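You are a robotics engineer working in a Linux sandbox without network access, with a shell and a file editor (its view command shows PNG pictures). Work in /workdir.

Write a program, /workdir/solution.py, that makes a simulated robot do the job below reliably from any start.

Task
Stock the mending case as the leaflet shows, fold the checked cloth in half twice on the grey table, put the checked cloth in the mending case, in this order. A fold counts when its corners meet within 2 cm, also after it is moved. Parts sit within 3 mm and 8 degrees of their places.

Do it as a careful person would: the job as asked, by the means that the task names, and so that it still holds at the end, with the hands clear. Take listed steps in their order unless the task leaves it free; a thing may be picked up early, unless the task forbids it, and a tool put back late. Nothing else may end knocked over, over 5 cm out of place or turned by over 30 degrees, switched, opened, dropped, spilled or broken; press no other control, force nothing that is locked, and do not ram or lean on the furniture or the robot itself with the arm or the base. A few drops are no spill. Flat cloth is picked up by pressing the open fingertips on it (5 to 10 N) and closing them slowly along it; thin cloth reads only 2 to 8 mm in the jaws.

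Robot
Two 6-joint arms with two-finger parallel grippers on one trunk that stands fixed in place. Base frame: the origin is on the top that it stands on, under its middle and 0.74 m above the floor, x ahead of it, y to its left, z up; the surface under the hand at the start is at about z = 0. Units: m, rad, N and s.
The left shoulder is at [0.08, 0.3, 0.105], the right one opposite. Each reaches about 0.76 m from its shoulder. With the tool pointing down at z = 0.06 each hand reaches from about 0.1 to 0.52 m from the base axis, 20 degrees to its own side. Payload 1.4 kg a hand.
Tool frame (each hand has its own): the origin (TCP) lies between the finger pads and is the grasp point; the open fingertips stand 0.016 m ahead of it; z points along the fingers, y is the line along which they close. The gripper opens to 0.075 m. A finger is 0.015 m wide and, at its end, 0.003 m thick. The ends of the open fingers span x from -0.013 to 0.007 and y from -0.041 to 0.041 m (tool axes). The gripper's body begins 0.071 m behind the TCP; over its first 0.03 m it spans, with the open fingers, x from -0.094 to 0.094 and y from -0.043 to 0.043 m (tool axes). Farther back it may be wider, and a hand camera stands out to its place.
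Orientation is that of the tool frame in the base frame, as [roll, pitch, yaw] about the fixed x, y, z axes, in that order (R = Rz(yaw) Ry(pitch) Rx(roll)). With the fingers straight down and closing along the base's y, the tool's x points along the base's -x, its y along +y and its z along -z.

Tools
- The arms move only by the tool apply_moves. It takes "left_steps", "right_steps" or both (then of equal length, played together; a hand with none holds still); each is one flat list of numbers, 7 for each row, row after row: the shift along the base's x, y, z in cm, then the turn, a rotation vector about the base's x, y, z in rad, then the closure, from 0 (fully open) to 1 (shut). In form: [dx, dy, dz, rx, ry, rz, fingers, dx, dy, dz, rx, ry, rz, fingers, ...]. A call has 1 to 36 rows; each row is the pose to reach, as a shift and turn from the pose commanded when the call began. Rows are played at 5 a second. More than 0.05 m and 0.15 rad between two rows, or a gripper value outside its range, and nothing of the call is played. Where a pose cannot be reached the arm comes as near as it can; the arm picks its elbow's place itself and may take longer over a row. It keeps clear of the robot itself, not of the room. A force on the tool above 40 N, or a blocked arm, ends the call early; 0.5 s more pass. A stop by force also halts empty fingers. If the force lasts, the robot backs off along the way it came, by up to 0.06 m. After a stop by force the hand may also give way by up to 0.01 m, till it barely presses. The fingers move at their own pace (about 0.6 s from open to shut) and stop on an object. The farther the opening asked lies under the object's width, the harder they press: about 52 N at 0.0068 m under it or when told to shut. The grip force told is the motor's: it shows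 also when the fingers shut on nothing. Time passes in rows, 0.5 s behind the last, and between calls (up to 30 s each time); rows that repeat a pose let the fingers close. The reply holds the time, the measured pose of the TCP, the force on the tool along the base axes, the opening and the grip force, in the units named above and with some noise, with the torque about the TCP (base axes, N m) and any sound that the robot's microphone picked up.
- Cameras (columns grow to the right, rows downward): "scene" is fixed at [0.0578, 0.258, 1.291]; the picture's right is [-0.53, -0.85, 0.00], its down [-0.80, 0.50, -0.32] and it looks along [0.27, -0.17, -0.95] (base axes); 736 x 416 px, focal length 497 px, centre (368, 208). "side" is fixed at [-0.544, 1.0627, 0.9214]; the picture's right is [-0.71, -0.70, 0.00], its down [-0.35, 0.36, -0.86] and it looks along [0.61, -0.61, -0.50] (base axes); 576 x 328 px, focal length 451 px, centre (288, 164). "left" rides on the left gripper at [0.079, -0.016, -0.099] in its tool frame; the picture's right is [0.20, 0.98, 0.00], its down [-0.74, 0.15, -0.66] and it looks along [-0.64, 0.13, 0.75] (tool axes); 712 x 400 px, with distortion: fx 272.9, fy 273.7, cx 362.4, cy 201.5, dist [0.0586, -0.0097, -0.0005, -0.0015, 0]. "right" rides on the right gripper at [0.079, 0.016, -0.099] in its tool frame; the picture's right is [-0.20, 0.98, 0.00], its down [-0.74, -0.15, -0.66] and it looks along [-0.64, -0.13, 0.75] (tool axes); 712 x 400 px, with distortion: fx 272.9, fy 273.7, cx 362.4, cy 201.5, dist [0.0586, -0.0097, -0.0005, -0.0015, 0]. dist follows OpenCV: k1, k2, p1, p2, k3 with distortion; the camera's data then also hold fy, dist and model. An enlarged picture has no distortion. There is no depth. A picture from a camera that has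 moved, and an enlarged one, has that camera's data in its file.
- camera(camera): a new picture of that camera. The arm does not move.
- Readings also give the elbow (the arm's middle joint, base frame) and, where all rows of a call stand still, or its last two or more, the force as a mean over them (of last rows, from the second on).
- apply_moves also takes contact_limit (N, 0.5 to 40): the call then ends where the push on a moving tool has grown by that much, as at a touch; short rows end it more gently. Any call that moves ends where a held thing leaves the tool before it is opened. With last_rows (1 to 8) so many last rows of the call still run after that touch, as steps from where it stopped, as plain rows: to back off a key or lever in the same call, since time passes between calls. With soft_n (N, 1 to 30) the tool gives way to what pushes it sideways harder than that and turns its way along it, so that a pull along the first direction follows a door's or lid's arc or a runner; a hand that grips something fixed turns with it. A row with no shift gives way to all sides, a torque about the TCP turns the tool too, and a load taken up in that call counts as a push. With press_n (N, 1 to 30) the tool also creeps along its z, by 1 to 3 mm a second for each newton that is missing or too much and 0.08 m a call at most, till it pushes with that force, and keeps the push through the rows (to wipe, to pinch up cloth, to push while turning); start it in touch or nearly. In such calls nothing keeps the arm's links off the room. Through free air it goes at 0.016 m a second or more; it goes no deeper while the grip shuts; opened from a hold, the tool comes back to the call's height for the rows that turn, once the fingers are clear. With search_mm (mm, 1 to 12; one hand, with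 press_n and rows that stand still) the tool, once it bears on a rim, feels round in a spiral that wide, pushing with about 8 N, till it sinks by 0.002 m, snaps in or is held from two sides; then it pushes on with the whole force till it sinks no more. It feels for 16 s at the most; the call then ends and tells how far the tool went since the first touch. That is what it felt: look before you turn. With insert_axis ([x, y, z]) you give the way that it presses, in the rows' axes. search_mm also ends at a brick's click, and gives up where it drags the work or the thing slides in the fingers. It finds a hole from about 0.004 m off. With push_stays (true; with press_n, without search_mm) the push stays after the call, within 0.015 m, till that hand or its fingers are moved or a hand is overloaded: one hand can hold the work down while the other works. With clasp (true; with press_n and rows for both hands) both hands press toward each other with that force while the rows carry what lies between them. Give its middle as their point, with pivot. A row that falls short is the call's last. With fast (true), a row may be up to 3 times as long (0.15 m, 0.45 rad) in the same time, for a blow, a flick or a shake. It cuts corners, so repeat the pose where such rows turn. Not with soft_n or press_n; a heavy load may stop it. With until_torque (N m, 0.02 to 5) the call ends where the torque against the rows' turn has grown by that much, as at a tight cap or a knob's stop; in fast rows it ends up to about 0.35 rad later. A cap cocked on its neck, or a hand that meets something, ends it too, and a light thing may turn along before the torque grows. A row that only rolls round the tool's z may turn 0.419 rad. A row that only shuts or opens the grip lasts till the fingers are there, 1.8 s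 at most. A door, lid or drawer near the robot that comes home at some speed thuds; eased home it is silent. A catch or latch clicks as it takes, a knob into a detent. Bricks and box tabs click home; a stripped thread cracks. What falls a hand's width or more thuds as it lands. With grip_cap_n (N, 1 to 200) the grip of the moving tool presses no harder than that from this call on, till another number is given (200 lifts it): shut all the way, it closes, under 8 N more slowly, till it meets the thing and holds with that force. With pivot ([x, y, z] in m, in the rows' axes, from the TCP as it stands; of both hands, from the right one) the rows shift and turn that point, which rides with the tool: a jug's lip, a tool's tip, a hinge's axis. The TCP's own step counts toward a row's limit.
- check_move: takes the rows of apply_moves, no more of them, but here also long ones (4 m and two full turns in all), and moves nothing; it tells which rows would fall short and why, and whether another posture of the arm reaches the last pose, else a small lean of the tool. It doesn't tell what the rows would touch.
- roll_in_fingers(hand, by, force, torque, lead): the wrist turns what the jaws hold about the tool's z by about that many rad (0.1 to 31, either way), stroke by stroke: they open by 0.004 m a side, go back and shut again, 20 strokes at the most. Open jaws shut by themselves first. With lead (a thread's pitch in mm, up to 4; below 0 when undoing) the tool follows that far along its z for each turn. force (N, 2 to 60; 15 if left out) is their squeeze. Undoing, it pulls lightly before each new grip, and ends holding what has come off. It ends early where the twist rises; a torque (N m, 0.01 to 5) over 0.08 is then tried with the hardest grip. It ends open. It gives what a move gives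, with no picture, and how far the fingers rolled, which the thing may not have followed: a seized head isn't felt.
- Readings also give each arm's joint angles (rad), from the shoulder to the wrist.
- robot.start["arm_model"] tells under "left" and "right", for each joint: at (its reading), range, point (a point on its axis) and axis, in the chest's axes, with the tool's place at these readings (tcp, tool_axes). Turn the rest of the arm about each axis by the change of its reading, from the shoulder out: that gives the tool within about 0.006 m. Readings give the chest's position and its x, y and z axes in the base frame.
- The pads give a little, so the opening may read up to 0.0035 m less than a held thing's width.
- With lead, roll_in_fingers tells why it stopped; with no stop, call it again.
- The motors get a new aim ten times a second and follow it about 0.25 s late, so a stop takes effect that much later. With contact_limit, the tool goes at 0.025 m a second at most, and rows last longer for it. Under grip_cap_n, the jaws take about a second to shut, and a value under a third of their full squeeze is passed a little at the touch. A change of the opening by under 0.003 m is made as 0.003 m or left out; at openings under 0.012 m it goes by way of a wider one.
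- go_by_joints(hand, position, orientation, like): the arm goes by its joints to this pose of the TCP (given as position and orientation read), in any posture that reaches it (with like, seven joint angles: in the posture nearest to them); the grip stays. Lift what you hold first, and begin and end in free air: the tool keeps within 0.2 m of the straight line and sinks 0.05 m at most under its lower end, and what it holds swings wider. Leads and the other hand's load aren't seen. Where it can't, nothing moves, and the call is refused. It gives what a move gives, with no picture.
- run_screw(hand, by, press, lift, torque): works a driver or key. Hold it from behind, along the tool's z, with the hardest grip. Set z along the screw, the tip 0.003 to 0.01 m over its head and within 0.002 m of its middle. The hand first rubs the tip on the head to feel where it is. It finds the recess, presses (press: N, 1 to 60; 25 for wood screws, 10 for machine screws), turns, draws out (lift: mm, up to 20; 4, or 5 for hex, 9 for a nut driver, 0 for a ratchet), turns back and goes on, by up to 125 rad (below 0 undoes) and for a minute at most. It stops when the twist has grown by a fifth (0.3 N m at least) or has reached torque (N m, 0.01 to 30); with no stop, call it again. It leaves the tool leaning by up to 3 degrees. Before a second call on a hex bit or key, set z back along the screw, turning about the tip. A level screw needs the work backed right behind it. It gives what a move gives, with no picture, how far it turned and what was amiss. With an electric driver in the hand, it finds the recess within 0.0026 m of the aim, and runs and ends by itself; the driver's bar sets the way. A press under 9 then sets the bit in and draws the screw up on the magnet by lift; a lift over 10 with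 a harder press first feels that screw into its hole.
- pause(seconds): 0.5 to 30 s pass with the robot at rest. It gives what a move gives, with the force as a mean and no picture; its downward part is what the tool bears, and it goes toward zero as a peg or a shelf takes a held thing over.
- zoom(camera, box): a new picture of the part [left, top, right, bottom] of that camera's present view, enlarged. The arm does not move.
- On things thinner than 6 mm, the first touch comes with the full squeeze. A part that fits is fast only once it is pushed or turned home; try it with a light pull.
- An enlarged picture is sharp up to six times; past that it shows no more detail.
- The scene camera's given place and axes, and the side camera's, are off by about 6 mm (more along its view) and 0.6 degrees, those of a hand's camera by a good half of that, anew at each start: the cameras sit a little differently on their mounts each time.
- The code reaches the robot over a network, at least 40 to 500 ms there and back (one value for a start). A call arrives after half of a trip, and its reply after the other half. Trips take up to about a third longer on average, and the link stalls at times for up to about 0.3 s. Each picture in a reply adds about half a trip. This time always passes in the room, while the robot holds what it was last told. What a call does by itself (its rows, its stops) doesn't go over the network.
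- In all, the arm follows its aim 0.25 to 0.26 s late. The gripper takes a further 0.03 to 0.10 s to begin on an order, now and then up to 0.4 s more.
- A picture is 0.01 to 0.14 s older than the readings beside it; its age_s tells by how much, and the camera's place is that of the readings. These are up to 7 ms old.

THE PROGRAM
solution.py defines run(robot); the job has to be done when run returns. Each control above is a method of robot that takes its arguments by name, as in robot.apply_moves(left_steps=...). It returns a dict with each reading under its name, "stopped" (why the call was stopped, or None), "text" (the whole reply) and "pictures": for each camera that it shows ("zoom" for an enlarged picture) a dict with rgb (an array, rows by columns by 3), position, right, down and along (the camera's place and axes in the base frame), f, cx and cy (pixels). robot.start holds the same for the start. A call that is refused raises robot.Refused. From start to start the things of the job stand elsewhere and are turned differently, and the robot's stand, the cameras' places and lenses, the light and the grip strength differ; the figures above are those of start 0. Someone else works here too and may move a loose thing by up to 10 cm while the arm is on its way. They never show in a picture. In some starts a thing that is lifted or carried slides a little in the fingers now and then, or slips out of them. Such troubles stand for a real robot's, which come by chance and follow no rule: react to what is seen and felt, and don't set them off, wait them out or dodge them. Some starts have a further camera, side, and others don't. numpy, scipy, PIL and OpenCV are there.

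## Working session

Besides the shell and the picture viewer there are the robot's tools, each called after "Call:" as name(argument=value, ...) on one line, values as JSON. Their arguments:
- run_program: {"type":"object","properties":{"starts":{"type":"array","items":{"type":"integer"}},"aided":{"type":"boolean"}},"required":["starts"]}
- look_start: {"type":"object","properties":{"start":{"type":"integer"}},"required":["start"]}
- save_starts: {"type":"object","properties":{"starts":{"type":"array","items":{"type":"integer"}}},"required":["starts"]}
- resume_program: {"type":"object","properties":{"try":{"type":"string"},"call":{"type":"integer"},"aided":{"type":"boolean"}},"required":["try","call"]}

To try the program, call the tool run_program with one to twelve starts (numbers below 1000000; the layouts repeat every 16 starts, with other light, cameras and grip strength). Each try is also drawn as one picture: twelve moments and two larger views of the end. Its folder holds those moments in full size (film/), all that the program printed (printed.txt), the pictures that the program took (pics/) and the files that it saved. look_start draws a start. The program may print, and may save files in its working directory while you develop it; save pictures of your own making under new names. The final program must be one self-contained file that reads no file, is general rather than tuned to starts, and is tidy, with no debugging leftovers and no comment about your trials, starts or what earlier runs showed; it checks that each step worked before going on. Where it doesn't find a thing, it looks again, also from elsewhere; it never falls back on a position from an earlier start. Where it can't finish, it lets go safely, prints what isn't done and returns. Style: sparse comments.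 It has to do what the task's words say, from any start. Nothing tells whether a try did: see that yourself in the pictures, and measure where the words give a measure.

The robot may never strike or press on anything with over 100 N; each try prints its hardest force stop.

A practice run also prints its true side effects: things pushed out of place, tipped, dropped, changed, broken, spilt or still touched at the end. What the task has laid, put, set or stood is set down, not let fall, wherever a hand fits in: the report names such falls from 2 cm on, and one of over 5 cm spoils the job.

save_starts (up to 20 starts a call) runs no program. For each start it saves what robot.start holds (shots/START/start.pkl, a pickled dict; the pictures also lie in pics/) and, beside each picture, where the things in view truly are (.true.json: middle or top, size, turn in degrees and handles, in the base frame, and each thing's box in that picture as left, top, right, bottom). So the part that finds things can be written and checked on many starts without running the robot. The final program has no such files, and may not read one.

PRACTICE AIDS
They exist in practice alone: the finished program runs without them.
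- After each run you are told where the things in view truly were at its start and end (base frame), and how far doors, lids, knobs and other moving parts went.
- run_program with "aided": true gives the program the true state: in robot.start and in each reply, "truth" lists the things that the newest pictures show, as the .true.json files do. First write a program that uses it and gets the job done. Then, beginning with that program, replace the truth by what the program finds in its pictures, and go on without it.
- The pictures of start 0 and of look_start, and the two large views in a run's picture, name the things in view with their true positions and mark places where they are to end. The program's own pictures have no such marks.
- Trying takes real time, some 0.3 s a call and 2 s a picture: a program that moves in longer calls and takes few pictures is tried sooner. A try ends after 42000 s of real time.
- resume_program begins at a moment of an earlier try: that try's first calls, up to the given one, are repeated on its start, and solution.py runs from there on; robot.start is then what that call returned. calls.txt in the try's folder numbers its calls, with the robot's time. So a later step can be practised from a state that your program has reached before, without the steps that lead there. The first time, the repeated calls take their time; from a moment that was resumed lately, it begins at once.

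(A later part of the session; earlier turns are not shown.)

```bash
cd /workdir && cat src/5_robot.py
```

```text
# --------------------------------------------------------------- the robot

PLAY = np.array([.003, .0015, .0015, .005, .005, .005])
STIFFNESS = np.array([80, 80, 80, 10, 10, 10])
QUIVER = np.array([.004, .012, -.011, .011, .005, 0])
BULK = np.array([[-.005, 0, -.012, .045], [-.04, 0, -.065, .065], [-.044, 0, -.13, .04],
                 [.03, 0, -.11, .025], [.088, 0, -.11, .035]])


def picture_frame(picture):
    axes = np.array([picture['right'], picture['down'], picture['along']]).T
    return pose(picture['position'], Rotation.from_matrix(axes).as_matrix())


def screened(points, eye, centres, radii):
    """Which points lie behind any of the balls."""
    along = unit(points - eye) @ (centres - eye).T
    aside = norm(centres - eye) ** 2 - along ** 2
    return ((aside < radii ** 2) & (along > 0) & (along < norm(points - eye)[:, None])).any(1)


class Camera:
    def __init__(self, rig, name):
        self.rig, self.name = rig, name
        picture = rig.call('camera', camera=name)['pictures'][name]
        self.frame, self.size = picture_frame(picture), np.array(picture['rgb'].shape[1::-1])
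        self.focal, self.centre = picture['f'], np.array([picture['cx'], picture['cy']])
        self.cast = tint(grey_of(picture['rgb'])) - TABLE_TINT

    def pixels(self, local):
        return self.centre + self.focal * local[..., :2] / np.maximum(local[..., 2:], .005)

    def take(self, frame, screens, points=None):
        """A view of the points, or of all that the camera sees, and the frame given with it."""
        middle = half = self.size / 2
        if points is not None:
            pixels = np.clip(self.pixels(apply(inverse(frame), points)), 0, self.size)
            half = half * max((np.ptp(pixels, axis=0) / self.size).max(), 1 / 6)
            middle = np.clip((pixels.min(0) + pixels.max(0)) / 2, half, self.size - half)
        box = np.r_[middle - half, middle + half].round().astype(int).tolist()
        picture = self.rig.call('zoom', camera=self.name, box=box)['pictures']['zoom']
        view = View(picture['rgb'], picture['f'], (picture['cx'], picture['cy']), frame, self.cast, screens)
        return view, picture_frame(picture)


class Arm:
    """One arm. Poses are true ones; only aim, the commanded pose, is in the motors' terms."""

    def __init__(self, rig, side):
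        self.rig, self.room, self.side, self.root = rig, rig.room, side, ROOTS[side]
        self.camera = Camera(rig, side)
        self.take_reading()
        self.aim = self.read_pose
        self.mount = self.given_mount = inverse(self.aim) @ self.camera.frame
        self.offsets = np.zeros(6)
        self.opening = OPEN
        self.held = None
        self.mirror = np.array([1, 1 if side == 'right' else -1, 1, 1])

    def read(self, key):
        return np.array(self.rig.reading[f'{self.side}_{key}'], float)

    def take_reading(self):
        self.read_pose = pose(self.read('position'), Rotation.from_euler('xyz', self.read('orientation')).as_matrix())

    def read_joints(self):
        return backward(ROOTS[self.side], self.read_pose)

    def true_joints(self, read_pose):
        joints = backward(ROOTS[self.side], read_pose) + self.offsets
        return joints + sag(joints)

    @property
    def joints(self):
        return self.true_joints(self.read_pose)

    @property
    def tool(self):
        return forward(self.root, self.joints)

    @property
    def goal(self):
        return forward(self.root, self.true_joints(self.aim))

    @property
    def gap(self):
        return float(self.read('finger_gap'))

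    @property
    def other(self):
        return self.rig.left if self is self.rig.right else self.rig.right

    def outward(self, point):
        return unit(flat(point - place(self.root)))

    def reaches(self, tools, margin=.015):
        return in_range(backward(self.root, tools) - self.offsets, margin)

    def aim_for(self, tools):
        joints = backward(self.root, np.array(tools))
        return forward(ROOTS[self.side], joints - sag(joints - sag(joints)) - self.offsets)

    def look(self, points=None):
        fingers = [[[x, side * (self.gap / 2 + y), z] for x, z in FINGER for y in (0, finger_thickness(z))]
                   for side in (1, -1)]
        body = grid([-.098, 0], [-.06, .06], [-.064, -.09])
        screens = [apply(inverse(self.mount), corners) for corners in (*fingers, body)]
        view, given = self.camera.take(self.tool @ self.mount, screens, points)
        self.read_pose = given @ inverse(self.given_mount)
        view.frame = self.tool @ self.mount
        keep(view, self.camera)  #D
        return view

    def bulk(self, joints):
        """Centres and radii of a few large balls that hold the whole arm."""
        sets = (*LINK_BALLS, BULK)
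        centres = [apply(frame, balls[:, :3]) for frame, balls in zip(links(self.root, joints), sets)]
        return np.concatenate(centres, -2), np.vstack(sets)[:, 3]

    def apart(self, joints, other_joints):
        (mine, radii), (theirs, _) = self.bulk(joints), self.other.bulk(other_joints)
        return (norm(mine[..., None, :] - theirs[..., None, :, :]) - radii - radii[:, None]).min((-1, -2))

    def clearance(self, tools, gap=None, held=None, without=None, alone=False):
        """The least room round the arm at each tool pose; -1 where it is out of reach."""
        joints = backward(self.root, np.array(tools))
        reached = in_range(joints - self.offsets)
        room = np.full(len(joints), -1.)
        if not reached.any():
            return room
        frames = links(self.root, joints[reached])
        hand = np.vstack([finger_balls(max(self.gap, self.opening) if gap is None else gap),
                          HAND_BALLS * self.mirror])
        if held is not None:
            hand = np.vstack([hand, held.balls()])
        sets = (*LINK_BALLS, hand)
        points = np.concatenate([apply(frame, balls[:, :3]) for frame, balls in zip(frames, sets)], 1)
        around = np.minimum(self.room.distance(points, without), points[..., 2] + .004) - np.vstack(sets)[:, 3]
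        near = [around.min(1), self_clearance(self.side, joints[reached], hand)]
        if not alone:
            near.append(self.apart(joints[reached], self.other.joints))
        room[reached] = np.min(near, 0)
        return room

    def sweep(self, stops):
        """Closely spaced tool poses on a way through the stops along which the joints turn evenly."""
        way = [stops[:1]]
        for start, end in zip(stops, stops[1:]):
            first, last = backward(self.root, np.array([start, end]))
            count = int((abs(last - first) * [.4, .4, .4, .3, .2, .13]).sum() / .012) + 2
            tools = forward(self.root, np.linspace(first, last, count))
            tools[:, 2, 3] = np.maximum(tools[:, 2, 3], np.linspace(start[2, 3], end[2, 3], count))
            way.append(tools[1:])
        return np.concatenate(way)

    def raised(self, tool, height):
        """A reachable pose above the tool, leaning out or drawn in where it has to be."""
        outward = self.outward(place(tool))
        choices = np.array([nudged(tool, np.r_[height * Z - pull * outward, lean * np.cross(outward, Z)])
                            for pull in (0, .02, .05, .1) for lean in (0, .15, .3, .5, .8)])
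        return next(iter(choices[self.reaches(choices, .03)]), tool)

    def ways(self, start, end):
        yield [start, end]
        for height in (.05, .07, .09, .11, .13, .16, .2):
            yield [start, *(self.raised(tool, max(height - tool[2, 3], 0)) for tool in (start, end)), end]
        ends = backward(self.root, np.array([start, end]))
        for spread in np.linspace(.1, .7, 120):
            first, last = forward(self.root, ends + self.rig.random.normal(0, spread, (2, 6)) * [1, 1, 1, 1, .3, 1])
            yield [start, self.raised(first, .04), self.raised(last, .04), end]

    def travel(self, end, margin=.014):
        """Go to a pose through free air."""
        start = self.tool
        at_ends = np.maximum(self.clearance([start, end], held=self.held), [-.06, -.01]) - .002
        for stops in self.ways(start, end):
            if (self.clearance(stops[1:], held=self.held) < min(0, *at_ends)).any():
                continue
            way = self.sweep(stops)
            gone = np.r_[0, np.cumsum(norm(np.diff(place(way), axis=0)))]
            needed = np.minimum(margin, np.minimum(at_ends[0] + .15 * gone, at_ends[1] + .15 * (gone[-1] - gone)))
            if (self.clearance(way, held=self.held) >= needed)[gone > .004].all() and self.rig.allows({self: paced(way)}):
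                return self.follow(paced(way))
        raise Trouble(f'the {self.side} arm has no free way')

    def steps(self, aims, openings):
        turns = rotvec(aims @ inverse(self.aim))
        for last, turn in zip(turns, turns[1:]):
            if norm(turn - last) > PI:
                turn -= 2 * PI * unit(turn)
        rows = np.c_[100 * (place(aims) - place(self.aim)), turns, np.clip(1 - openings / OPEN, 0, 1)]
        return {f'{self.side}_steps': rows.ravel().tolist()}

    def follow(self, tools, openings=None, **options):
        return self.rig.play({self: (tools, openings)}, **options)

    def glide(self, end, step=.015, **options):
        return self.follow(line(self.goal, end, step) + [end], **options)

    def withdraw(self, distance=.055):
        """Draw the hand back along its fingers, or lift it where that is out of reach."""
        end = backed(self.goal, distance)
        self.glide(end if self.reaches(end, 0) else self.raised(self.goal, distance), .01)

    def quiver(self, tools, strengths):
        """Follow the poses with a small shake of all joints, which cancels their friction."""
        shake = np.outer(strengths * (-1) ** np.arange(len(tools)), QUIVER)
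        self.follow([*forward(self.root, backward(self.root, np.array(tools)) + shake), tools[-1], tools[-1]])

    def settle(self, end, step=.015):
        way = line(self.goal, end, step)
        self.quiver(way + [end] * 8, np.r_[np.zeros(len(way)), np.linspace(1.9, .5, 8)])

    def pressing(self, tool, force):
        """The pose to command so that the soft joints press the fingertips down with this force."""
        joints = backward(self.root, tool)
        levers = (tip(forward(self.root, joints + 1e-4 * np.eye(6))) - tip(tool))[:, 2] / 1e-4
        return forward(self.root, joints - force * levers / STIFFNESS)

    def leaning(self, tools):
        """The poses, smoothly leant outward about the fingertips where they are out of reach."""
        leans, rows = np.arange(0, 1.2, .03), np.arange(len(tools))
        axes = np.cross(self.outward(tip(np.array(tools))), Z)
        needed = np.array([leans[self.reaches(swung(tool, np.outer(leans, axis)), .04).argmax()]
                           for tool, axis in zip(tools, axes)])
        needed = (needed - .05 * abs(rows[:, None] - rows)).max(1)
        return [swung(tool, lean * axis) for tool, lean, axis in zip(tools, needed, axes)]

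    def set_opening(self, opening, rows=2, **options):
        start = min(self.gap, OPEN) if self.opening < self.gap - .002 else self.opening
        openings = np.r_[np.linspace(start, opening, rows + 1)[1:], opening, opening]
        return self.follow([self.goal] * len(openings), openings, **options)

    def retake_aim(self):
        """Command the present pose anew: pressing and stops leave the commanded one uncertain."""
        self.aim = self.read_pose
        with suppress(Trouble):
            self.rig.call('go_by_joints', hand=self.side, position=self.read('position').tolist(),
                          orientation=self.read('orientation').tolist(), like=self.read('joint angles').tolist())

    def viewpoints(self, target, distances, count=400, margin=.02):
        """Free tool poses from which the camera has the target in front of the fingers."""
        draw = self.rig.random.uniform
        yaw = heading(self.outward(target)) + draw(-1.9, 1.9, count) * draw(.2, 1, count)
        tilts = rot(draw(-.4, .4, (count, 3)) * [1, 1, 0])
        matrices = tilts @ hand_down(yaw, draw(-.35, .35, count))
        sight = place(self.mount) + np.outer(draw(*distances, count), self.mount[:3, :3] @ unit(Z - .33 * Y))
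        tools = pose(target - (matrices @ sight[..., None])[..., 0], matrices)
        return tools[self.clearance(tools, held=self.held) > margin]

    def sees(self, tools, points):
        """Which points the camera has in view, beside the fingers, at each tool pose."""
        shares = self.camera.pixels(apply(inverse(tools @ self.mount), points)) / self.camera.size
        across, down = abs(shares[..., 0] - .5), shares[..., 1]
        return (across < .45) & (down > .06) & (down < .38 + across)

    def effort(self, tools):
        return abs(backward(self.root, tools) - self.joints) @ [1, 1, .7, .5, .5, .3]

    def go_to_any(self, tools):
        for tool in tools[:8]:
            with suppress(Trouble):
                return self.travel(tool)
        raise Trouble(f'the {self.side} arm cannot get there')

    def stand_aside(self, points):
        """Leave the scene camera's sight of the points, and the room above them."""
        joints = np.array([[swing, *posture, 0, 0] for swing in span(1.8, .15) for posture in
                           ((-.5, .15, -.6), (-.9, .35, -.45), (-.3, -.3, -.7), (.1, .1, -.9))])
        tools = np.concatenate([[self.tool], forward(self.root, joints)])
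        tools = tools[self.clearance(tools, held=self.held) > .03]
        eyes = place(self.rig.scene.frame), points.mean(0) + 9 * Z
        hidden = [sum(screened(points, eye, centres, radii + spare).mean() for eye, spare in zip(eyes, (.015, .08)))
                  for centres, radii in map(self.bulk, backward(self.root, tools))]
        tools = tools[np.argsort(np.array(hidden) + .002 * self.effort(tools))]
        if len(tools) and self.effort(tools[0]) > .01:
            self.go_to_any(tools)

    def calibrate(self, sightings):
        """Fit joint offsets, camera mount and root to pairs of joint readings and camera frames."""
        readings, cameras = map(np.array, zip(*sightings))
        doubt = np.r_[[.04] * 6, [.004] * 3, [.006] * 3, .02, .02, .005, .012, .012, 1e-4]

        def model(unknown):
            return unknown[:6], nudged(self.given_mount, unknown[6:12]), nudged(ROOTS[self.side], unknown[12:])

        def misses(shares):
            offsets, mount, root = model(shares * doubt)
            miss = backward(root, cameras @ inverse(mount)) - readings - offsets - sag(readings + offsets)
            miss = np.nan_to_num(miss / PLAY, nan=50)
            return np.r_[(miss / (1 + (norm(miss)[:, None] / 6) ** 2) ** .4).ravel(), shares]
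        fit = least_squares(misses, np.zeros(18))
        self.offsets, self.mount, self.root = model(fit.x * doubt)
        dev('calibrated', self.side, fit.x * doubt * 1000, 'rms', np.sqrt((fit.fun[:-18].reshape(-1, 6) ** 2).mean(0)) * PLAY * 1000, level=1 if len(sightings) > 8 else 2)  #D


def paced(way, step=.035, turn=.12):
    """Rows along closely spaced poses, slow at both ends."""
    strides = np.maximum(norm(np.diff(place(way), axis=0)) / step, norm(rotvec(way[1:] @ inverse(way[:-1]))) / turn)
    gone = np.r_[0, np.cumsum(strides + 1e-9)]
    count = int(gone[-1]) + 4
    speeds = np.minimum(np.minimum(np.arange(count) + 1, count - np.arange(count)), 4)
    marks = np.interp(np.cumsum(speeds) / speeds.sum() * gone[-1], gone, np.arange(len(way)))
    places = np.array([np.interp(marks, np.arange(len(way)), axis) for axis in place(way).T]).T
    turns = Slerp(np.arange(len(way)), Rotation.from_matrix(way[:, :3, :3]))(marks)
    return [*pose(places, turns.as_matrix()), way[-1]]


class Rig:
    """The robot with its arms and cameras."""

    def __init__(self, robot):
        self.robot, self.reading, self.room = robot, robot.start, Room()
        self.random = np.random.default_rng(0)
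        self.scene = Camera(self, 'scene')
        self.left, self.right = self.arms = Arm(self, 'left'), Arm(self, 'right')

    def call(self, control, **arguments):
        try:
            reply = getattr(self.robot, control)(**arguments)
        except self.robot.Refused as refusal:
            dev('REFUSED', control, str(refusal))  #D
            raise Trouble(f'the robot refused {control}: {refusal}') from None
        if 'right_position' in reply:
            self.reading = reply
            for arm in self.arms:
                arm.take_reading()
        note_call(self, control, arguments, reply)  #D
        return reply

    def allows(self, ways):
        """Whether the robot's own check passes the hands' lists of poses."""
        steps = {}
        for arm, tools in ways.items():
            tools = np.array(tools)[np.unique(np.linspace(0, len(tools) - 1, 30).astype(int))]
            steps.update(arm.steps(arm.aim_for(tools), np.full(len(tools), arm.opening)))
        text = self.call('check_move', **steps)['text']
        dev('check', text[:200], level=2 if 'fall short' in text else 3)  #D
        return 'fall short' not in text

    def play(self, plans, **options):
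        """Play poses and openings, given for each arm that moves. Returns whether a touch ended them."""
        rows = {}
        for arm, (tools, openings) in plans.items():
            if np.isnan(backward(arm.root, np.array(tools))).any():
                raise Trouble(f'the {arm.side} arm is too short')
            dev_room(arm, tools)  #D
            rows[arm] = arm.aim_for(tools), np.broadcast_to(arm.opening if openings is None else openings, len(tools))
        count = len(tools)
        for some in np.array_split(np.arange(count), -(-count // 24)):
            steps = {}
            for arm, (aims, openings) in rows.items():
                steps.update(arm.steps(aims[some], openings[some]))
            reply = self.call('apply_moves', **steps, **options)
            short = 'out of reach' in reply['text']
            for arm, (aims, openings) in rows.items():
                arm.aim, arm.opening = aims[some[-1]], openings[some[-1]]
                if reply['stopped'] or short and norm(place(arm.aim) - place(arm.read_pose)) > .015:
                    arm.aim = arm.read_pose
                    if 'contact_limit' not in options:
                        raise Stopped(reply['stopped'] or f'the {arm.side} arm fell short')
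            if reply['stopped']:
                return True
        return False

    def carry(self, ways, step=.012, opening=None):
        """Move the hands in step through their lists of poses."""
        rows = {arm: [arm.goal] for arm in ways}
        for stops in zip(*ways.values()):
            count = max(len(line(rows[arm][-1], stop, step, .07)) for arm, stop in zip(ways, stops))
            for arm, stop in zip(ways, stops):
                rows[arm] += line(rows[arm][-1], stop, 1, PI, count)
        self.play({arm: (arm.leaning(tools[1:] + tools[-1:]), opening) for arm, tools in rows.items()})

    def look(self, points=None):
        """A view from the scene camera with the arms masked out."""
        screens = [ring(centre, radius, 10)[0] for arm in self.arms for centres, radii in [arm.bulk(arm.joints)]
                   for centre, radius in zip(apply(inverse(self.scene.frame), centres), radii)]
        view, _ = self.scene.take(self.scene.frame, screens, points)
        keep(view, self.scene)  #D
        return view


def varied(arm, tools, seen):
    """The tool poses, first those whose posture differs most from the postures seen."""
    joints = backward(arm.root, tools)
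    novelty = np.min([norm((joints - old) * [1.5, 1.5, 1, 1, 1.5, .45]) for old in seen], 0)
    return tools[np.argsort(.12 * arm.effort(tools) - novelty)]


def calibrate_on_case(arm, centre):
    """Calibrate an arm on views of the case, taken from all over the area round centre."""
    case, draw = arm.room.case, arm.rig.random.uniform
    board = apply(case, grid([0, .06], [-.1, 0, .1], [BOARD]))
    sightings, postures = [], []
    arm.set_opening(.015)
    for _ in range(22):
        places = centre + draw([-.15, -.18, .125 if len(sightings) < 3 else .105], [.15, .18, .19], (2500, 3))
        yaws = heading(board.mean(0) + .1 * arm.outward(centre) - places) + draw(-2, 2, 2500)
        tools = pose(places, rot(draw(-.4, .4, (2500, 3)) * [1, 1, 0]) @ hand_down(yaws, draw(-.3, .7, 2500)))
        tools = tools[arm.sees(tools, board).all(1)]
        tools = tools[arm.clearance(tools) > .035]
        arm.go_to_any(varied(arm, tools, postures) if postures else tools[np.argsort(arm.effort(tools))])
        postures.append(arm.joints)
        view = arm.look(apply(case, rectangle(-.05, .3, .14, 0)) if len(sightings) > 2 else None)
        camera = fit_case(view, spot_case(view, case) if len(sightings) < 5 else case, .008)
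        if camera is not None:
            sightings.append((arm.read_joints(), case @ camera))
            arm.calibrate(sightings)
        if len(sightings) == 11:
            break
    if len(sightings) < 5:
        raise Trouble(f'the {arm.side} hand does not see the case well enough')


def learn_room(rig):
    """Find table, leaflet and case, and calibrate the scene camera and both arms on the case."""
    room = rig.room

    def find_furniture(view):
        (room.table, _), (leaflet, merit) = find_table(view), find_leaflet(view)
        room.leaflet = leaflet if merit > .35 else None
        dev('table', place(room.table), 'leaflet', place(leaflet), merit)  #D

    find_furniture(rig.look())
    for sideways in (-.25, 0, -.45, .25):
        area = grid(np.linspace(.18, .55, 8), sideways + span(.24, .04), [0])
        for arm in rig.arms:
            arm.stand_aside(area)
        overview = rig.look()
        room.case = find_case(overview)
        if room.case is not None:
            break
    else:
        raise Trouble('the mending case was not found')
    from_scene = fit_case(rig.look(apply(room.case, rectangle(-.05, .32, .14, 0))), room.case, .006)
    if from_scene is not None:
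        seen = rig.scene.frame @ inverse(from_scene)
        room.case = pose(place(room.case), rot(heading(seen[:3, 0]) * Z))
        overview.frame = rig.scene.frame = room.case @ from_scene
    find_furniture(overview)
    calibrate_on_case(rig.left, apply(room.case, [.06, .34, 0]))
    rig.left.stand_aside(grid(np.linspace(.1, .55, 8), np.linspace(-.4, .35, 12), [0]))
    calibrate_on_case(rig.right, apply(room.case, [.07, -.05, 0]))
```

```bash
cd /workdir && cat > e.py <<'E'
from ed import *
f='7_cloth.py'
sub(f,"def squeeze(rig, poses, opening):","def squeeze(rig, poses, opening, shut=.001, cap=200):")
sub(f,"np.full(8, T['shut'])]","np.full(8, shut)]")
sub(f,"for arm, posed in poses.items()}, grip_cap_n=200)","for arm, posed in poses.items()}, grip_cap_n=cap)")
sub(f,"T['force'])}, opening)","T['force'])}, opening, T['shut'], T['cap'])")
sub(f,"tries=((.018, .001), (.018, .0025), (.018, .004), (.022, .004))","cap=200, tries=((.032, .003), (.047, .003))")
sub(f,"force=7, lead=.003","force=20, lead=.012")
sub(f,"inset=.023","inset=.027")
E
python3 e.py; python3 mkvar.py "{173:dict(shut=.005),109:dict(shut=.005),141:dict(cap=8,shut=0.),93:dict(shut=.006)}"; python3 rb.py "105_start173,105_start93,105_start109,105_start141" slid x/var.py x/c17.py; ./ls2 "11[3-8]" v
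```

```text
105_start109:slid:180 105_start141:slid:194 105_start173:slid:192 105_start93:slid:194 2166 lines
113/173 shu[3:-3,7,-1 2:1,13,-12 1:5,5,-13]M17 g3.6 lif[3:-4,7,-1 2:1,15,-12 1:4,7,-13]M19 lai[3:-2,6,-1 2:5,16,-12 1:7,15,-13]M21 g3.6 she[3:-2,5,-1 2:5,16,-12 1:8,14,-13]M20
114/109 shu[3:5,12,-3 2:9,5,-6 1:9,-2,-6]M14 g3.0 lif[3:8,18,-2 2:13,12,-7 1:12,4,-7]M19 lai[3:16,22,0 2:22,15,-5 1:22,11,-6]M27 g3.0 she[3:16,21,0 2:22,14,-5 1:22,11,-6]M26
115/141 shu[3:-4,4,-2 2:-1,6,-9 1:6,2,-10]M12 g4.0 lif[3:-4,3,-4 2:0,5,-10 1:6,1,-11]M12 lai[3:-4,4,-3 2:1,10,-10 1:6,10,-11]M16 g4.0 she[3:-4,4,-3 2:1,10,-10 1:6,10,-11]M16
116/173 shu[3:-3,6,-1 2:1,11,-11 1:4,3,-12]M15 g4.7 lif[3:-3,7,-1 2:1,13,-12 1:4,5,-13]M17 way[3:-3,5,-1 2:1,10,-9 1:5,2,-10]M13 way[3:-3,4,-3 2:0,8,-9 1:3,1,-9]M12 way[3:-2,5,-4 2:0,6,-15 1:0,1,-15]M16 way[3:-2,5,-1 2:1,15,-8 1:2,12,-10]M17 way[3:-2,5,0 2:0,16,-11 1:1,13,-13]M19 way[3:-1,5,-1 2:1,16,-12 1:2,13,-14]M20 way[3:-1,5,-1 2:1,16,-12 1:2,12,-14]M20 lai[3:-1,5,-1 2:1,16,-12 1:2,12,-14]M20 g4.7 she[3:-2,5,-1 2:1,16,-12 1:1,13,-14]M20
117/109 shu[3:8,15,-1 2:12,11,-7 1:11,4,-7]M17 g3.0 lif[3:8,14,0 2:12,13,-5 1:12,6,-5]M18 way[3:9,14,0 2:13,12,-5 1:12,5,-5]M18 way[3:10,13,0 2:14,13,-3 1:12,8,-4]M19 way[3:12,13,1 2:15,15,-4 1:15,16,-6]M22 way[3:12,13,-1 2:15,15,-6 1:15,16,-8]M23 way[3:13,13,-1 2:15,14,-6 1:15,16,-8]M23 way[3:13,13,-1 2:15,14,-6 1:15,16,-8]M23 lai[3:13,13,-1 2:15,14,-6 1:15,16,-8]M23 g3.0 she[3:13,14,-1 2:15,15,-6 1:15,17,-8]M24
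118/141 shu[3:-4,5,-2 2:-1,7,-9 1:6,3,-10]M12 g3.9 lif[3:-4,4,-3 2:0,6,-10 1:6,2,-11]M12 way[3:-4,4,-5 2:0,5,-9 1:7,1,-10]M12 way[3:-2,1,-4 2:1,-1,-8 1:11,-13,-8]M19 way[3:-3,1,-6 2:0,-5,-16 1:11,1,-16]M19 way[3:-3,4,-5 2:0,7,-9 1:12,13,-9]M19 way[3:-3,4,-3 2:1,8,-10 1:13,14,-9]M21 way[3:-2,4,-3 2:1,7,-10 1:14,13,-9]M21 way[3:-2,4,-3 2:1,8,-10 1:14,13,-9]M21 lai[3:-2,4,-3 2:1,8,-10 1:14,13,-9]M21 g3.9 she[3:-2,4,-4 2:1,8,-11 1:14,13,-10]M21
```

Call:
resume_program(try="105_start173", call=192, aided=true)

```text
start 173: the program ran to its end; ended at 387 s after 11 calls; force stops 0; side effects: pressing cloth is still touched; picture: runs/119_start173/film.png
truly, at the start (base frame, m): cotton spool middle [0.056, -0.473, 0.017], turned -27.0 degrees; cotton spool middle [0.288, -0.62, 0.017], turned 107.0 degrees; cotton spool middle [0.468, -0.498, 0.017], turned 150.0 degrees; cotton spool middle [0.14, -0.47, 0.017], turned 128.0 degrees; cotton spool middle [0.198, -0.545, 0.017], turned -156.0 degrees; pin pot middle [0.396, -0.567, 0.013], turned 113.0 degrees; thimble middle [0.585, -0.343, 0.011], turned 150.0 degrees; needle tube middle [0.487, -0.581, 0.031], turned -117.0 degrees; tape measure middle [0.256, -0.475, 0.008], turned 70.0 degrees; checked cloth middle [0.334, 0.066, 0.001], its own corners [[0.168, 0.244, 0.002], [0.159, -0.089, 0.001], [0.491, -0.105, 0.001], [0.5, 0.229, 0.001]], 100% lying open; grey table top [0.298, -0.07, 0.0], turned -90.0 degrees; mending case top [0.391, -0.292, 0.005], turned -90.0 degrees; mending kit leaflet middle [0.613, 0.055, 0.143], turned -87.0 degrees; mending case middle [0.348, -0.292, 0.017], turned -90.0 degrees
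truly, at the end (base frame, m): cotton spool middle [0.056, -0.473, 0.017], turned -27.0 degrees; cotton spool middle [0.288, -0.62, 0.017], turned 107.0 degrees; cotton spool middle [0.468, -0.498, 0.017], turned 150.0 degrees; cotton spool middle [0.14, -0.47, 0.017], turned 128.0 degrees; cotton spool middle [0.198, -0.545, 0.017], turned -156.0 degrees; pin pot middle [0.396, -0.567, 0.013], turned 113.0 degrees; thimble middle [0.585, -0.343, 0.011], turned 150.0 degrees; needle tube middle [0.487, -0.581, 0.031], turned -117.0 degrees; tape measure middle [0.256, -0.475, 0.008], turned 70.0 degrees; checked cloth middle [0.389, -0.009, 0.004], its own corners [[0.3, 0.051, 0.013], [0.312, 0.059, 0.001], [0.309, 0.067, 0.002], [0.303, 0.062, 0.01]], 27% lying open; mending case top [0.391, -0.292, 0.005], turned -90.0 degrees; mending case middle [0.348, -0.292, 0.017], turned -90.0 degrees; mending kit leaflet middle [0.613, 0.055, 0.143], turned -87.0 degrees
```

Call:
resume_program(try="105_start109", call=180, aided=true)

```text
start 109: the program ran to its end; ended at 308 s after 31 calls; force stops 0; side effects: none; picture: runs/120_start109/film.png
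truly, at the start (base frame, m): cotton spool middle [0.056, -0.473, 0.017], turned -27.0 degrees; cotton spool middle [0.288, -0.62, 0.017], turned 107.0 degrees; cotton spool middle [0.468, -0.498, 0.017], turned 150.0 degrees; cotton spool middle [0.14, -0.47, 0.017], turned 128.0 degrees; cotton spool middle [0.198, -0.545, 0.017], turned -156.0 degrees; pin pot middle [0.396, -0.567, 0.013], turned 113.0 degrees; thimble middle [0.585, -0.343, 0.011], turned 150.0 degrees; needle tube middle [0.487, -0.581, 0.031], turned -117.0 degrees; tape measure middle [0.256, -0.475, 0.008], turned 70.0 degrees; checked cloth middle [0.334, 0.066, 0.001], its own corners [[0.168, 0.244, 0.002], [0.159, -0.089, 0.001], [0.491, -0.105, 0.001], [0.5, 0.229, 0.001]], 100% lying open; grey table top [0.298, -0.07, 0.0], turned -90.0 degrees; mending case top [0.391, -0.292, 0.005], turned -90.0 degrees; mending kit leaflet middle [0.613, 0.055, 0.143], turned -87.0 degrees
truly, at the end (base frame, m): cotton spool middle [0.056, -0.473, 0.017], turned -27.0 degrees; cotton spool middle [0.288, -0.62, 0.017], turned 107.0 degrees; cotton spool middle [0.468, -0.498, 0.017], turned 150.0 degrees; cotton spool middle [0.14, -0.47, 0.017], turned 128.0 degrees; cotton spool middle [0.198, -0.545, 0.017], turned -156.0 degrees; pin pot middle [0.396, -0.567, 0.013], turned 113.0 degrees; thimble middle [0.585, -0.343, 0.011], turned 150.0 degrees; needle tube middle [0.487, -0.581, 0.031], turned -117.0 degrees; tape measure middle [0.256, -0.475, 0.008], turned 70.0 degrees; checked cloth middle [0.387, -0.298, 0.009], its own corners [[0.286, -0.238, 0.011], [0.312, -0.223, 0.006], [0.312, -0.219, 0.007], [0.306, -0.211, 0.012]], 28% lying open; grey table top [0.298, -0.07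, 0.0], turned -90.0 degrees; mending case top [0.391, -0.292, 0.005], turned -90.0 degrees
```

Call:
resume_program(try="105_start141", call=194, aided=true)

```text
start 141: the program ran to its end; ended at 358 s after 31 calls; force stops 0; side effects: none; picture: runs/121_start141/film.png
truly, at the start (base frame, m): cotton spool middle [0.056, -0.473, 0.017], turned -27.0 degrees; cotton spool middle [0.288, -0.62, 0.017], turned 107.0 degrees; cotton spool middle [0.468, -0.498, 0.017], turned 150.0 degrees; cotton spool middle [0.14, -0.47, 0.017], turned 128.0 degrees; cotton spool middle [0.198, -0.545, 0.017], turned -156.0 degrees; pin pot middle [0.396, -0.567, 0.013], turned 113.0 degrees; thimble middle [0.585, -0.343, 0.011], turned 150.0 degrees; needle tube middle [0.487, -0.581, 0.031], turned -117.0 degrees; tape measure middle [0.256, -0.475, 0.008], turned 70.0 degrees; checked cloth middle [0.334, 0.066, 0.001], its own corners [[0.168, 0.244, 0.002], [0.159, -0.089, 0.001], [0.491, -0.105, 0.001], [0.5, 0.229, 0.001]], 100% lying open; grey table top [0.298, -0.07, 0.0], turned -90.0 degrees; mending case top [0.391, -0.292, 0.005], turned -90.0 degrees; mending kit leaflet middle [0.613, 0.055, 0.143], turned -87.0 degrees; mending case middle [0.348, -0.292, 0.017], turned -90.0 degrees
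truly, at the end (base frame, m): cotton spool middle [0.056, -0.473, 0.017], turned -27.0 degrees; cotton spool middle [0.288, -0.62, 0.017], turned 107.0 degrees; cotton spool middle [0.468, -0.498, 0.017], turned 150.0 degrees; cotton spool middle [0.14, -0.47, 0.017], turned 128.0 degrees; cotton spool middle [0.198, -0.545, 0.017], turned -156.0 degrees; pin pot middle [0.396, -0.567, 0.013], turned 113.0 degrees; thimble middle [0.585, -0.343, 0.011], turned 150.0 degrees; needle tube middle [0.487, -0.581, 0.031], turned -117.0 degrees; tape measure middle [0.256, -0.475, 0.008], turned 70.0 degrees; checked cloth middle [0.392, -0.293, 0.009], its own corners [[0.311, -0.218, 0.017], [0.318, -0.215, 0.006], [0.312, -0.213, 0.007], [0.308, -0.215, 0.014]], 27% lying open; grey table top [0.298, -0.07, 0.0], turned -90.0 degrees; mending case top [0.391, -0.292, 0.005], turned -90.0 degrees
```

Call:
resume_program(try="105_start93", call=194, aided=true)

```text
start 93: the program ran to its end; ended at 310 s after 10 calls; force stops 0; side effects: pressing cloth is still touched; picture: runs/122_start93/film.png
truly, at the start (base frame, m): cotton spool middle [0.056, -0.473, 0.017], turned -27.0 degrees; cotton spool middle [0.288, -0.62, 0.017], turned 107.0 degrees; cotton spool middle [0.468, -0.498, 0.017], turned 150.0 degrees; cotton spool middle [0.14, -0.47, 0.017], turned 128.0 degrees; cotton spool middle [0.198, -0.545, 0.017], turned -156.0 degrees; pin pot middle [0.396, -0.567, 0.013], turned 113.0 degrees; thimble middle [0.585, -0.343, 0.011], turned 150.0 degrees; needle tube middle [0.487, -0.581, 0.031], turned -117.0 degrees; tape measure middle [0.256, -0.475, 0.008], turned 70.0 degrees; checked cloth middle [0.334, 0.066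, 0.001], its own corners [[0.168, 0.244, 0.002], [0.159, -0.089, 0.001], [0.491, -0.105, 0.001], [0.5, 0.229, 0.001]], 100% lying open; grey table top [0.298, -0.07, 0.0], turned -90.0 degrees; mending case top [0.391, -0.292, 0.005], turned -90.0 degrees; mending kit leaflet middle [0.613, 0.055, 0.143], turned -87.0 degrees
truly, at the end (base frame, m): cotton spool middle [0.056, -0.473, 0.017], turned -27.0 degrees; cotton spool middle [0.288, -0.62, 0.017], turned 107.0 degrees; cotton spool middle [0.468, -0.498, 0.017], turned 150.0 degrees; cotton spool middle [0.14, -0.47, 0.017], turned 128.0 degrees; cotton spool middle [0.198, -0.545, 0.017], turned -156.0 degrees; pin pot middle [0.396, -0.567, 0.013], turned 113.0 degrees; thimble middle [0.585, -0.343, 0.011], turned 150.0 degrees; needle tube middle [0.487, -0.581, 0.031], turned -117.0 degrees; tape measure middle [0.256, -0.475, 0.008], turned 70.0 degrees; checked cloth middle [0.413, -0.003, 0.005], its own corners [[0.337, 0.066, 0.019], [0.337, 0.067, 0.001], [0.336, 0.075, 0.002], [0.338, 0.062, 0.014]], 26% lying open; grey table top [0.298, -0.07, 0.0], turned -90.0 degrees; mending case top [0.391, -0.292, 0.005], turned -90.0 degrees; mending kit leaflet middle [0.613, 0.055, 0.143], turned -87.0 degrees; mending case middle [0.348, -0.292, 0.017], turned -90.0 degrees
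```

```bash
cd /workdir && ./ls2 "119|12[0-2]" v; tail -5 runs/119*/log.txt | cut -c1-250;  tail -5 runs/122*/log.txt | cut -c1-250; grep -E "move|GAP" runs/121*/log.txt | cut -c1-200 | head -20
```

```text
119/173 REFUSED apply_moves row 1 steps farther than a row can; nothing moved CRASH Trouble('the robot refused apply_moves: row 1 steps farther than a row can; nothing moved') [('run', 2165), ('stow', 2058), ('pinch_fold', 2045), ('squeeze', 1688), ('play', 1175), ('call', 1144
120/109 shu[3:4,9,-2 2:8,3,-6 1:8,-4,-6]M14 g5.0 lif[3:10,18,-2 2:16,11,-5 1:15,4,-5]M20 way[3:11,17,0 2:17,10,-3 1:16,2,-3]M20 way[3:18,26,0 2:23,18,-2 1:22,11,-2]M31 way[3:20,25,9 2:26,20,-4 1:26,16,-6]M33 way[3:20,27,0 2:26,20,-5 1:26,16,-6]M33 way[3:20,27,1 2:26,19,-4 1:26,15,-5]M33 way[3:20,27,1 2:26,19,-4 1:26,15,-5]M33 lai[3:20,27,1 2:26,19,-4 1:26,15,-5]M33 g5.0 she[3:20,27,1 2:26,19,-4 1:26,15,-5]M33
121/141 shu[3:-5,1,-3 2:-1,3,-9 1:6,-1,-10]M13 g12.2 lif[3:-5,2,-3 2:-1,3,-9 1:6,-1,-10]M13 way[3:-5,2,-3 2:-1,3,-9 1:6,-1,-10]M13 way[3:-5,2,-2 2:-1,3,-8 1:6,-1,-9]M13 way[3:-4,3,-3 2:0,6,-11 1:5,4,-13]M14 way[3:-4,3,-3 2:0,5,-10 1:6,3,-11]M12 way[3:-4,2,-3 2:0,4,-10 1:6,2,-11]M12 way[3:-4,2,-3 2:0,4,-10 1:6,2,-11]M12 lai[3:-4,2,-3 2:0,4,-10 1:6,2,-11]M12 g12.2 she[3:-3,3,-3 2:1,5,-10 1:7,3,-11]M13
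122/93 CRASH ValueError('matmul: Input operand 1 has a mismatch in its core dimension 0, with gufunc signature (n?,k),(k,m?)->(n?,m?) (size 0 is different from 4)') [('run', 2165), ('stow', 2058), ('pinch_fo
9 381s     view 0 right pinch_fold
9 381s  tip [ 8.5 -1.5 -1.1]
10 386s     move r 17 {'grip_cap_n': 200} [393.5 -69.6  20.4] F [1.5, 0.7, 0.6] gap 0.0065 7.0 stopped in row 13 (right hand): the held thing left the tool; the commanded pose is now the measured one
10 386s  REFUSED apply_moves row 1 steps farther than a row can; nothing moved
10 386s  CRASH Trouble('the robot refused apply_moves: row 1 steps farther than a row can; nothing moved') [('run', 2165), ('stow', 2058), ('pinch_fold', 2045), ('squeeze', 1688), ('play', 1175), ('call', 1144)]
8 307s     move r 6  [415.6 -67.5  14.4] F [1.5, 0.5, 18.4] gap 0.0428 0.4
9 307s     view 0 right pinch_fold
9 307s  tip [ 9.1 -0.6 -1.5]
10 310s     move r 17 {'grip_cap_n': 200} [413.3 -53.1  20.1] F [2.5, 0.1, 1.5] gap 0.0059 0.6 stopped in row 11 (right hand): the held thing left the tool; the commanded pose is now the measured one
10 310s  CRASH ValueError('matmul: Input operand 1 has a mismatch in its core dimension 0, with gufunc signature (n?,k),(k,m?)->(n?,m?) (size 0 is different from 4)') [('run', 2165), ('stow', 2058), ('pinch_fold', 2045), ('squeeze', 1688), ('play', 1
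3 319s     move l 9  [354.  380.5 438.5] F [0.2, -0.3, -1.5] gap 0.0 39.8
4 321s     move r 4  [ 461.8 -371.9  168.8] F [-2.7, 0.0, -2.4] gap 0.0428 0.0
6 325s     move r 13  [ 412.6 -113.    67.3] F [-4.2, -2.3, -1.6] gap 0.0428 0.0
7 328s     move r 12  [ 412.1 -109.7   34.8] F [-0.5, -0.7, 0.1] gap 0.0428 0.0
8 330s     move r 6  [ 413.  -111.1   14.8] F [1.2, -0.2, 20.0] gap 0.0428 0.1
10 334s     move r 17 {'grip_cap_n': 8} [411.1 -95.3  15.3] F [-0.8, -4.8, 18.5] gap 0.0127 8.4
12 337s     move r 9  [409.4 -96.2  42.3] F [-1.6, -0.7, -1.9] gap 0.0122 4.8
12 337s  GAP 12.2
14 339s     move r 9  [ 382.2 -172.8   62.3] F [4.2, 1.6, 1.0] gap 0.0122 4.7
16 342s     move r 7  [ 383.8 -244.1   61.4] F [3.7, -0.4, -0.3] gap 0.0122 5.3
18 344s     move r 9  [ 383.8 -334.1   52. ] F [0.4, 0.2, 0.2] gap 0.0122 5.4
20 346s     move r 5  [ 384.4 -372.    40.9] F [0.7, -0.4, 0.7] gap 0.0122 5.0
22 348s     move r 3  [ 384.5 -361.9   35.2] F [0.9, -0.6, 1.5] gap 0.0122 4.8
24 349s     move r 2  [ 384.5 -361.9   35.2] F [-0.1, -1.0, 1.1] gap 0.0122 5.1
26 349s  GAP 12.2
27 351s     move r 3  [ 384.6 -347.2   35.6] F [0.5, 0.3, -0.9] gap 0.0298 0.7
28 353s     move r 7  [ 383.3 -349.1   87. ] F [0.0, 1.0, -1.2] gap 0.0298 0.2
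30 358s     move r 19  [ 211.3 -598.5  432.9] F [0.0, 0.3, -1.2] gap 0.0298 0.1
```

```bash
cd /workdir && grep -n "def line" -A12 src/1_geometry.py && cat > e.py <<'E'
from ed import *
f='7_cloth.py'
sub(f,"openings = openings[openings <= max(arm.gap for arm in poses)]","openings = openings[openings <= max(shut, *(arm.gap for arm in poses))]")
sub(f,"shut=.001, hang","shut=0., hang")
sub(f,"cap=200, tries","cap=8, tries")
f='5_robot.py'
sub(f,"""        rows = {}
        for arm, (tools, openings) in plans.items():
            if np.isnan""","""        rows = {}
        lead = max(len(line(arm.goal, tools[0], .045, .14)) for arm, (tools, _) in plans.items())
        for arm, (tools, openings) in plans.items():
            openings = np.broadcast_to(arm.opening if openings is None else openings, len(tools))
            tools = [*line(arm.goal, tools[0], 1, PI, lead), *tools[1:]]
            if np.isnan""")
sub(f,"arm.aim_for(tools), np.broadcast_to(arm.opening if openings is None else openings, len(tools))","arm.aim_for(tools), np.pad(openings, (lead - 1, 0), 'edge')")
E
python3 e.py; python3 mkvar.py "{173:dict(),109:dict(),141:dict(cap=12),93:dict()}"; python3 rb.py "105_start173,105_start93,105_start109,105_start141" slid x/var.py x/c17.py
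```

```text
91:def line(start, end, step=.02, turn=.1, rows=1):
92-    """Poses on the straight way from start (left out) to end."""
93-    change = np.r_[place(end) - place(start), rotvec(end @ inverse(start))]
94-    rows = int(np.ceil(max(norm(change[:3]) / step, norm(change[3:]) / turn, rows)))
95-    return [nudged(start, change * (i + 1) / rows) for i in range(rows)]
96-
97-
98-# -------------------------------------------------------------- kinematics
99-
100-ROOTS = {'left': pose([.06, .3, .105]), 'right': pose([.06, -.3, .105])}
101-DOWN = np.diag([-1., 1., -1.])
102-WRIST = np.array([-.044, 0, -.1663])
103-CAMERA = pose([.078, .017, -.0997], rot([-.5154, -.632, 1.6906]))
105_start109:slid:180 105_start141:slid:194 105_start173:slid:192 105_start93:slid:194 2169 lines
```

Call:
resume_program(try="105_start173", call=192, aided=true)

```text
start 173: the program ran to its end; ended at 418 s after 31 calls; force stops 0; side effects: none; picture: runs/123_start173/film.png
truly, at the start (base frame, m): cotton spool middle [0.056, -0.473, 0.017], turned -27.0 degrees; cotton spool middle [0.288, -0.62, 0.017], turned 107.0 degrees; cotton spool middle [0.468, -0.498, 0.017], turned 150.0 degrees; cotton spool middle [0.14, -0.47, 0.017], turned 128.0 degrees; cotton spool middle [0.198, -0.545, 0.017], turned -156.0 degrees; pin pot middle [0.396, -0.567, 0.013], turned 113.0 degrees; thimble middle [0.585, -0.343, 0.011], turned 150.0 degrees; needle tube middle [0.487, -0.581, 0.031], turned -117.0 degrees; tape measure middle [0.256, -0.475, 0.008], turned 70.0 degrees; checked cloth middle [0.334, 0.066, 0.001], its own corners [[0.168, 0.244, 0.002], [0.159, -0.089, 0.001], [0.491, -0.105, 0.001], [0.5, 0.229, 0.001]], 100% lying open; grey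 table top [0.298, -0.07, 0.0], turned -90.0 degrees; mending case top [0.391, -0.292, 0.005], turned -90.0 degrees; mending kit leaflet middle [0.613, 0.055, 0.143], turned -87.0 degrees; mending case middle [0.348, -0.292, 0.017], turned -90.0 degrees
truly, at the end (base frame, m): cotton spool middle [0.056, -0.473, 0.017], turned -27.0 degrees; cotton spool middle [0.288, -0.62, 0.017], turned 107.0 degrees; cotton spool middle [0.468, -0.498, 0.017], turned 150.0 degrees; cotton spool middle [0.14, -0.47, 0.017], turned 128.0 degrees; cotton spool middle [0.198, -0.545, 0.017], turned -156.0 degrees; pin pot middle [0.396, -0.567, 0.013], turned 113.0 degrees; thimble middle [0.585, -0.343, 0.011], turned 150.0 degrees; needle tube middle [0.487, -0.581, 0.031], turned -117.0 degrees; tape measure middle [0.256, -0.475, 0.008], turned 70.0 degrees; checked cloth middle [0.396, -0.288, 0.009], its own corners [[0.319, -0.218, 0.018], [0.331, -0.202, 0.006], [0.327, -0.198, 0.007], [0.318, -0.211, 0.017]], 28% lying open; grey table top [0.298, -0.07, 0.0], turned -90.0 degrees; mending case top [0.391, -0.292, 0.005], turned -90.0 degrees
```

Call:
resume_program(try="105_start109", call=180, aided=true)

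```text
start 109: the program ran to its end; ended at 308 s after 31 calls; force stops 0; side effects: none; picture: runs/124_start109/film.png
truly, at the start (base frame, m): cotton spool middle [0.056, -0.473, 0.017], turned -27.0 degrees; cotton spool middle [0.288, -0.62, 0.017], turned 107.0 degrees; cotton spool middle [0.468, -0.498, 0.017], turned 150.0 degrees; cotton spool middle [0.14, -0.47, 0.017], turned 128.0 degrees; cotton spool middle [0.198, -0.545, 0.017], turned -156.0 degrees; pin pot middle [0.396, -0.567, 0.013], turned 113.0 degrees; thimble middle [0.585, -0.343, 0.011], turned 150.0 degrees; needle tube middle [0.487, -0.581, 0.031], turned -117.0 degrees; tape measure middle [0.256, -0.475, 0.008], turned 70.0 degrees; checked cloth middle [0.334, 0.066, 0.001], its own corners [[0.168, 0.244, 0.002], [0.159, -0.089, 0.001], [0.491, -0.105, 0.001], [0.5, 0.229, 0.001]], 100% lying open; grey table top [0.298, -0.07, 0.0], turned -90.0 degrees; mending case top [0.391, -0.292, 0.005], turned -90.0 degrees; mending kit leaflet middle [0.613, 0.055, 0.143], turned -87.0 degrees
truly, at the end (base frame, m): cotton spool middle [0.056, -0.473, 0.017], turned -27.0 degrees; cotton spool middle [0.288, -0.62, 0.017], turned 107.0 degrees; cotton spool middle [0.468, -0.498, 0.017], turned 150.0 degrees; cotton spool middle [0.14, -0.47, 0.017], turned 128.0 degrees; cotton spool middle [0.198, -0.545, 0.017], turned -156.0 degrees; pin pot middle [0.396, -0.567, 0.013], turned 113.0 degrees; thimble middle [0.585, -0.343, 0.011], turned 150.0 degrees; needle tube middle [0.487, -0.581, 0.031], turned -117.0 degrees; tape measure middle [0.256, -0.475, 0.008], turned 70.0 degrees; checked cloth middle [0.39, -0.299, 0.009], its own corners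 [[0.3, -0.223, 0.014], [0.313, -0.227, 0.006], [0.313, -0.224, 0.007], [0.306, -0.217, 0.011]], 27% lying open; grey table top [0.298, -0.07, 0.0], turned -90.0 degrees; mending case top [0.391, -0.292, 0.005], turned -90.0 degrees
```

Call:
resume_program(try="105_start141", call=194, aided=true)

```text
start 141: the program ran to its end; ended at 358 s after 31 calls; force stops 0; side effects: none; picture: runs/125_start141/film.png
truly, at the start (base frame, m): cotton spool middle [0.056, -0.473, 0.017], turned -27.0 degrees; cotton spool middle [0.288, -0.62, 0.017], turned 107.0 degrees; cotton spool middle [0.468, -0.498, 0.017], turned 150.0 degrees; cotton spool middle [0.14, -0.47, 0.017], turned 128.0 degrees; cotton spool middle [0.198, -0.545, 0.017], turned -156.0 degrees; pin pot middle [0.396, -0.567, 0.013], turned 113.0 degrees; thimble middle [0.585, -0.343, 0.011], turned 150.0 degrees; needle tube middle [0.487, -0.581, 0.031], turned -117.0 degrees; tape measure middle [0.256, -0.475, 0.008], turned 70.0 degrees; checked cloth middle [0.334, 0.066, 0.001], its own corners [[0.168, 0.244, 0.002], [0.159, -0.089, 0.001], [0.491, -0.105, 0.001], [0.5, 0.229, 0.001]], 100% lying open; grey table top [0.298, -0.07, 0.0], turned -90.0 degrees; mending case top [0.391, -0.292, 0.005], turned -90.0 degrees; mending kit leaflet middle [0.613, 0.055, 0.143], turned -87.0 degrees; mending case middle [0.348, -0.292, 0.017], turned -90.0 degrees
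truly, at the end (base frame, m): cotton spool middle [0.056, -0.473, 0.017], turned -27.0 degrees; cotton spool middle [0.288, -0.62, 0.017], turned 107.0 degrees; cotton spool middle [0.468, -0.498, 0.017], turned 150.0 degrees; cotton spool middle [0.14, -0.47, 0.017], turned 128.0 degrees; cotton spool middle [0.198, -0.545, 0.017], turned -156.0 degrees; pin pot middle [0.396, -0.567, 0.013], turned 113.0 degrees; thimble middle [0.585, -0.343, 0.011], turned 150.0 degrees; needle tube middle [0.487, -0.581, 0.031], turned -117.0 degrees; tape measure middle [0.256, -0.475, 0.008], turned 70.0 degrees; checked cloth middle [0.392, -0.293, 0.009], its own corners [[0.313, -0.217, 0.017], [0.319, -0.215, 0.006], [0.313, -0.213, 0.007], [0.309, -0.214, 0.014]], 27% lying open; grey table top [0.298, -0.07, 0.0], turned -90.0 degrees; mending case top [0.391, -0.292, 0.005], turned -90.0 degrees
```

Call:
resume_program(try="105_start93", call=194, aided=true)

```text
start 93: the program ran to its end; ended at 335 s after 31 calls; force stops 0; side effects: none; picture: runs/126_start93/film.png
truly, at the start (base frame, m): cotton spool middle [0.056, -0.473, 0.017], turned -27.0 degrees; cotton spool middle [0.288, -0.62, 0.017], turned 107.0 degrees; cotton spool middle [0.468, -0.498, 0.017], turned 150.0 degrees; cotton spool middle [0.14, -0.47, 0.017], turned 128.0 degrees; cotton spool middle [0.198, -0.545, 0.017], turned -156.0 degrees; pin pot middle [0.396, -0.567, 0.013], turned 113.0 degrees; thimble middle [0.585, -0.343, 0.011], turned 150.0 degrees; needle tube middle [0.487, -0.581, 0.031], turned -117.0 degrees; tape measure middle [0.256, -0.475, 0.008], turned 70.0 degrees; checked cloth middle [0.334, 0.066, 0.001], its own corners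 [[0.168, 0.244, 0.002], [0.159, -0.089, 0.001], [0.491, -0.105, 0.001], [0.5, 0.229, 0.001]], 100% lying open; grey table top [0.298, -0.07, 0.0], turned -90.0 degrees; mending case top [0.391, -0.292, 0.005], turned -90.0 degrees; mending kit leaflet middle [0.613, 0.055, 0.143], turned -87.0 degrees
truly, at the end (base frame, m): cotton spool middle [0.288, -0.62, 0.017], turned 107.0 degrees; cotton spool middle [0.468, -0.498, 0.017], turned 150.0 degrees; cotton spool middle [0.14, -0.47, 0.017], turned 128.0 degrees; cotton spool middle [0.198, -0.545, 0.017], turned -156.0 degrees; pin pot middle [0.396, -0.567, 0.013], turned 113.0 degrees; thimble middle [0.585, -0.343, 0.011], turned 150.0 degrees; needle tube middle [0.487, -0.581, 0.031], turned -117.0 degrees; tape measure middle [0.256, -0.475, 0.008], turned 70.0 degrees; checked cloth middle [0.398, -0.291, 0.009], its own corners [[0.329, -0.217, 0.024], [0.331, -0.204, 0.006], [0.331, -0.204, 0.008], [0.333, -0.219, 0.02]], 27% lying open; grey table top [0.298, -0.07, 0.0], turned -90.0 degrees; mending case top [0.391, -0.292, 0.005], turned -90.0 degrees
```

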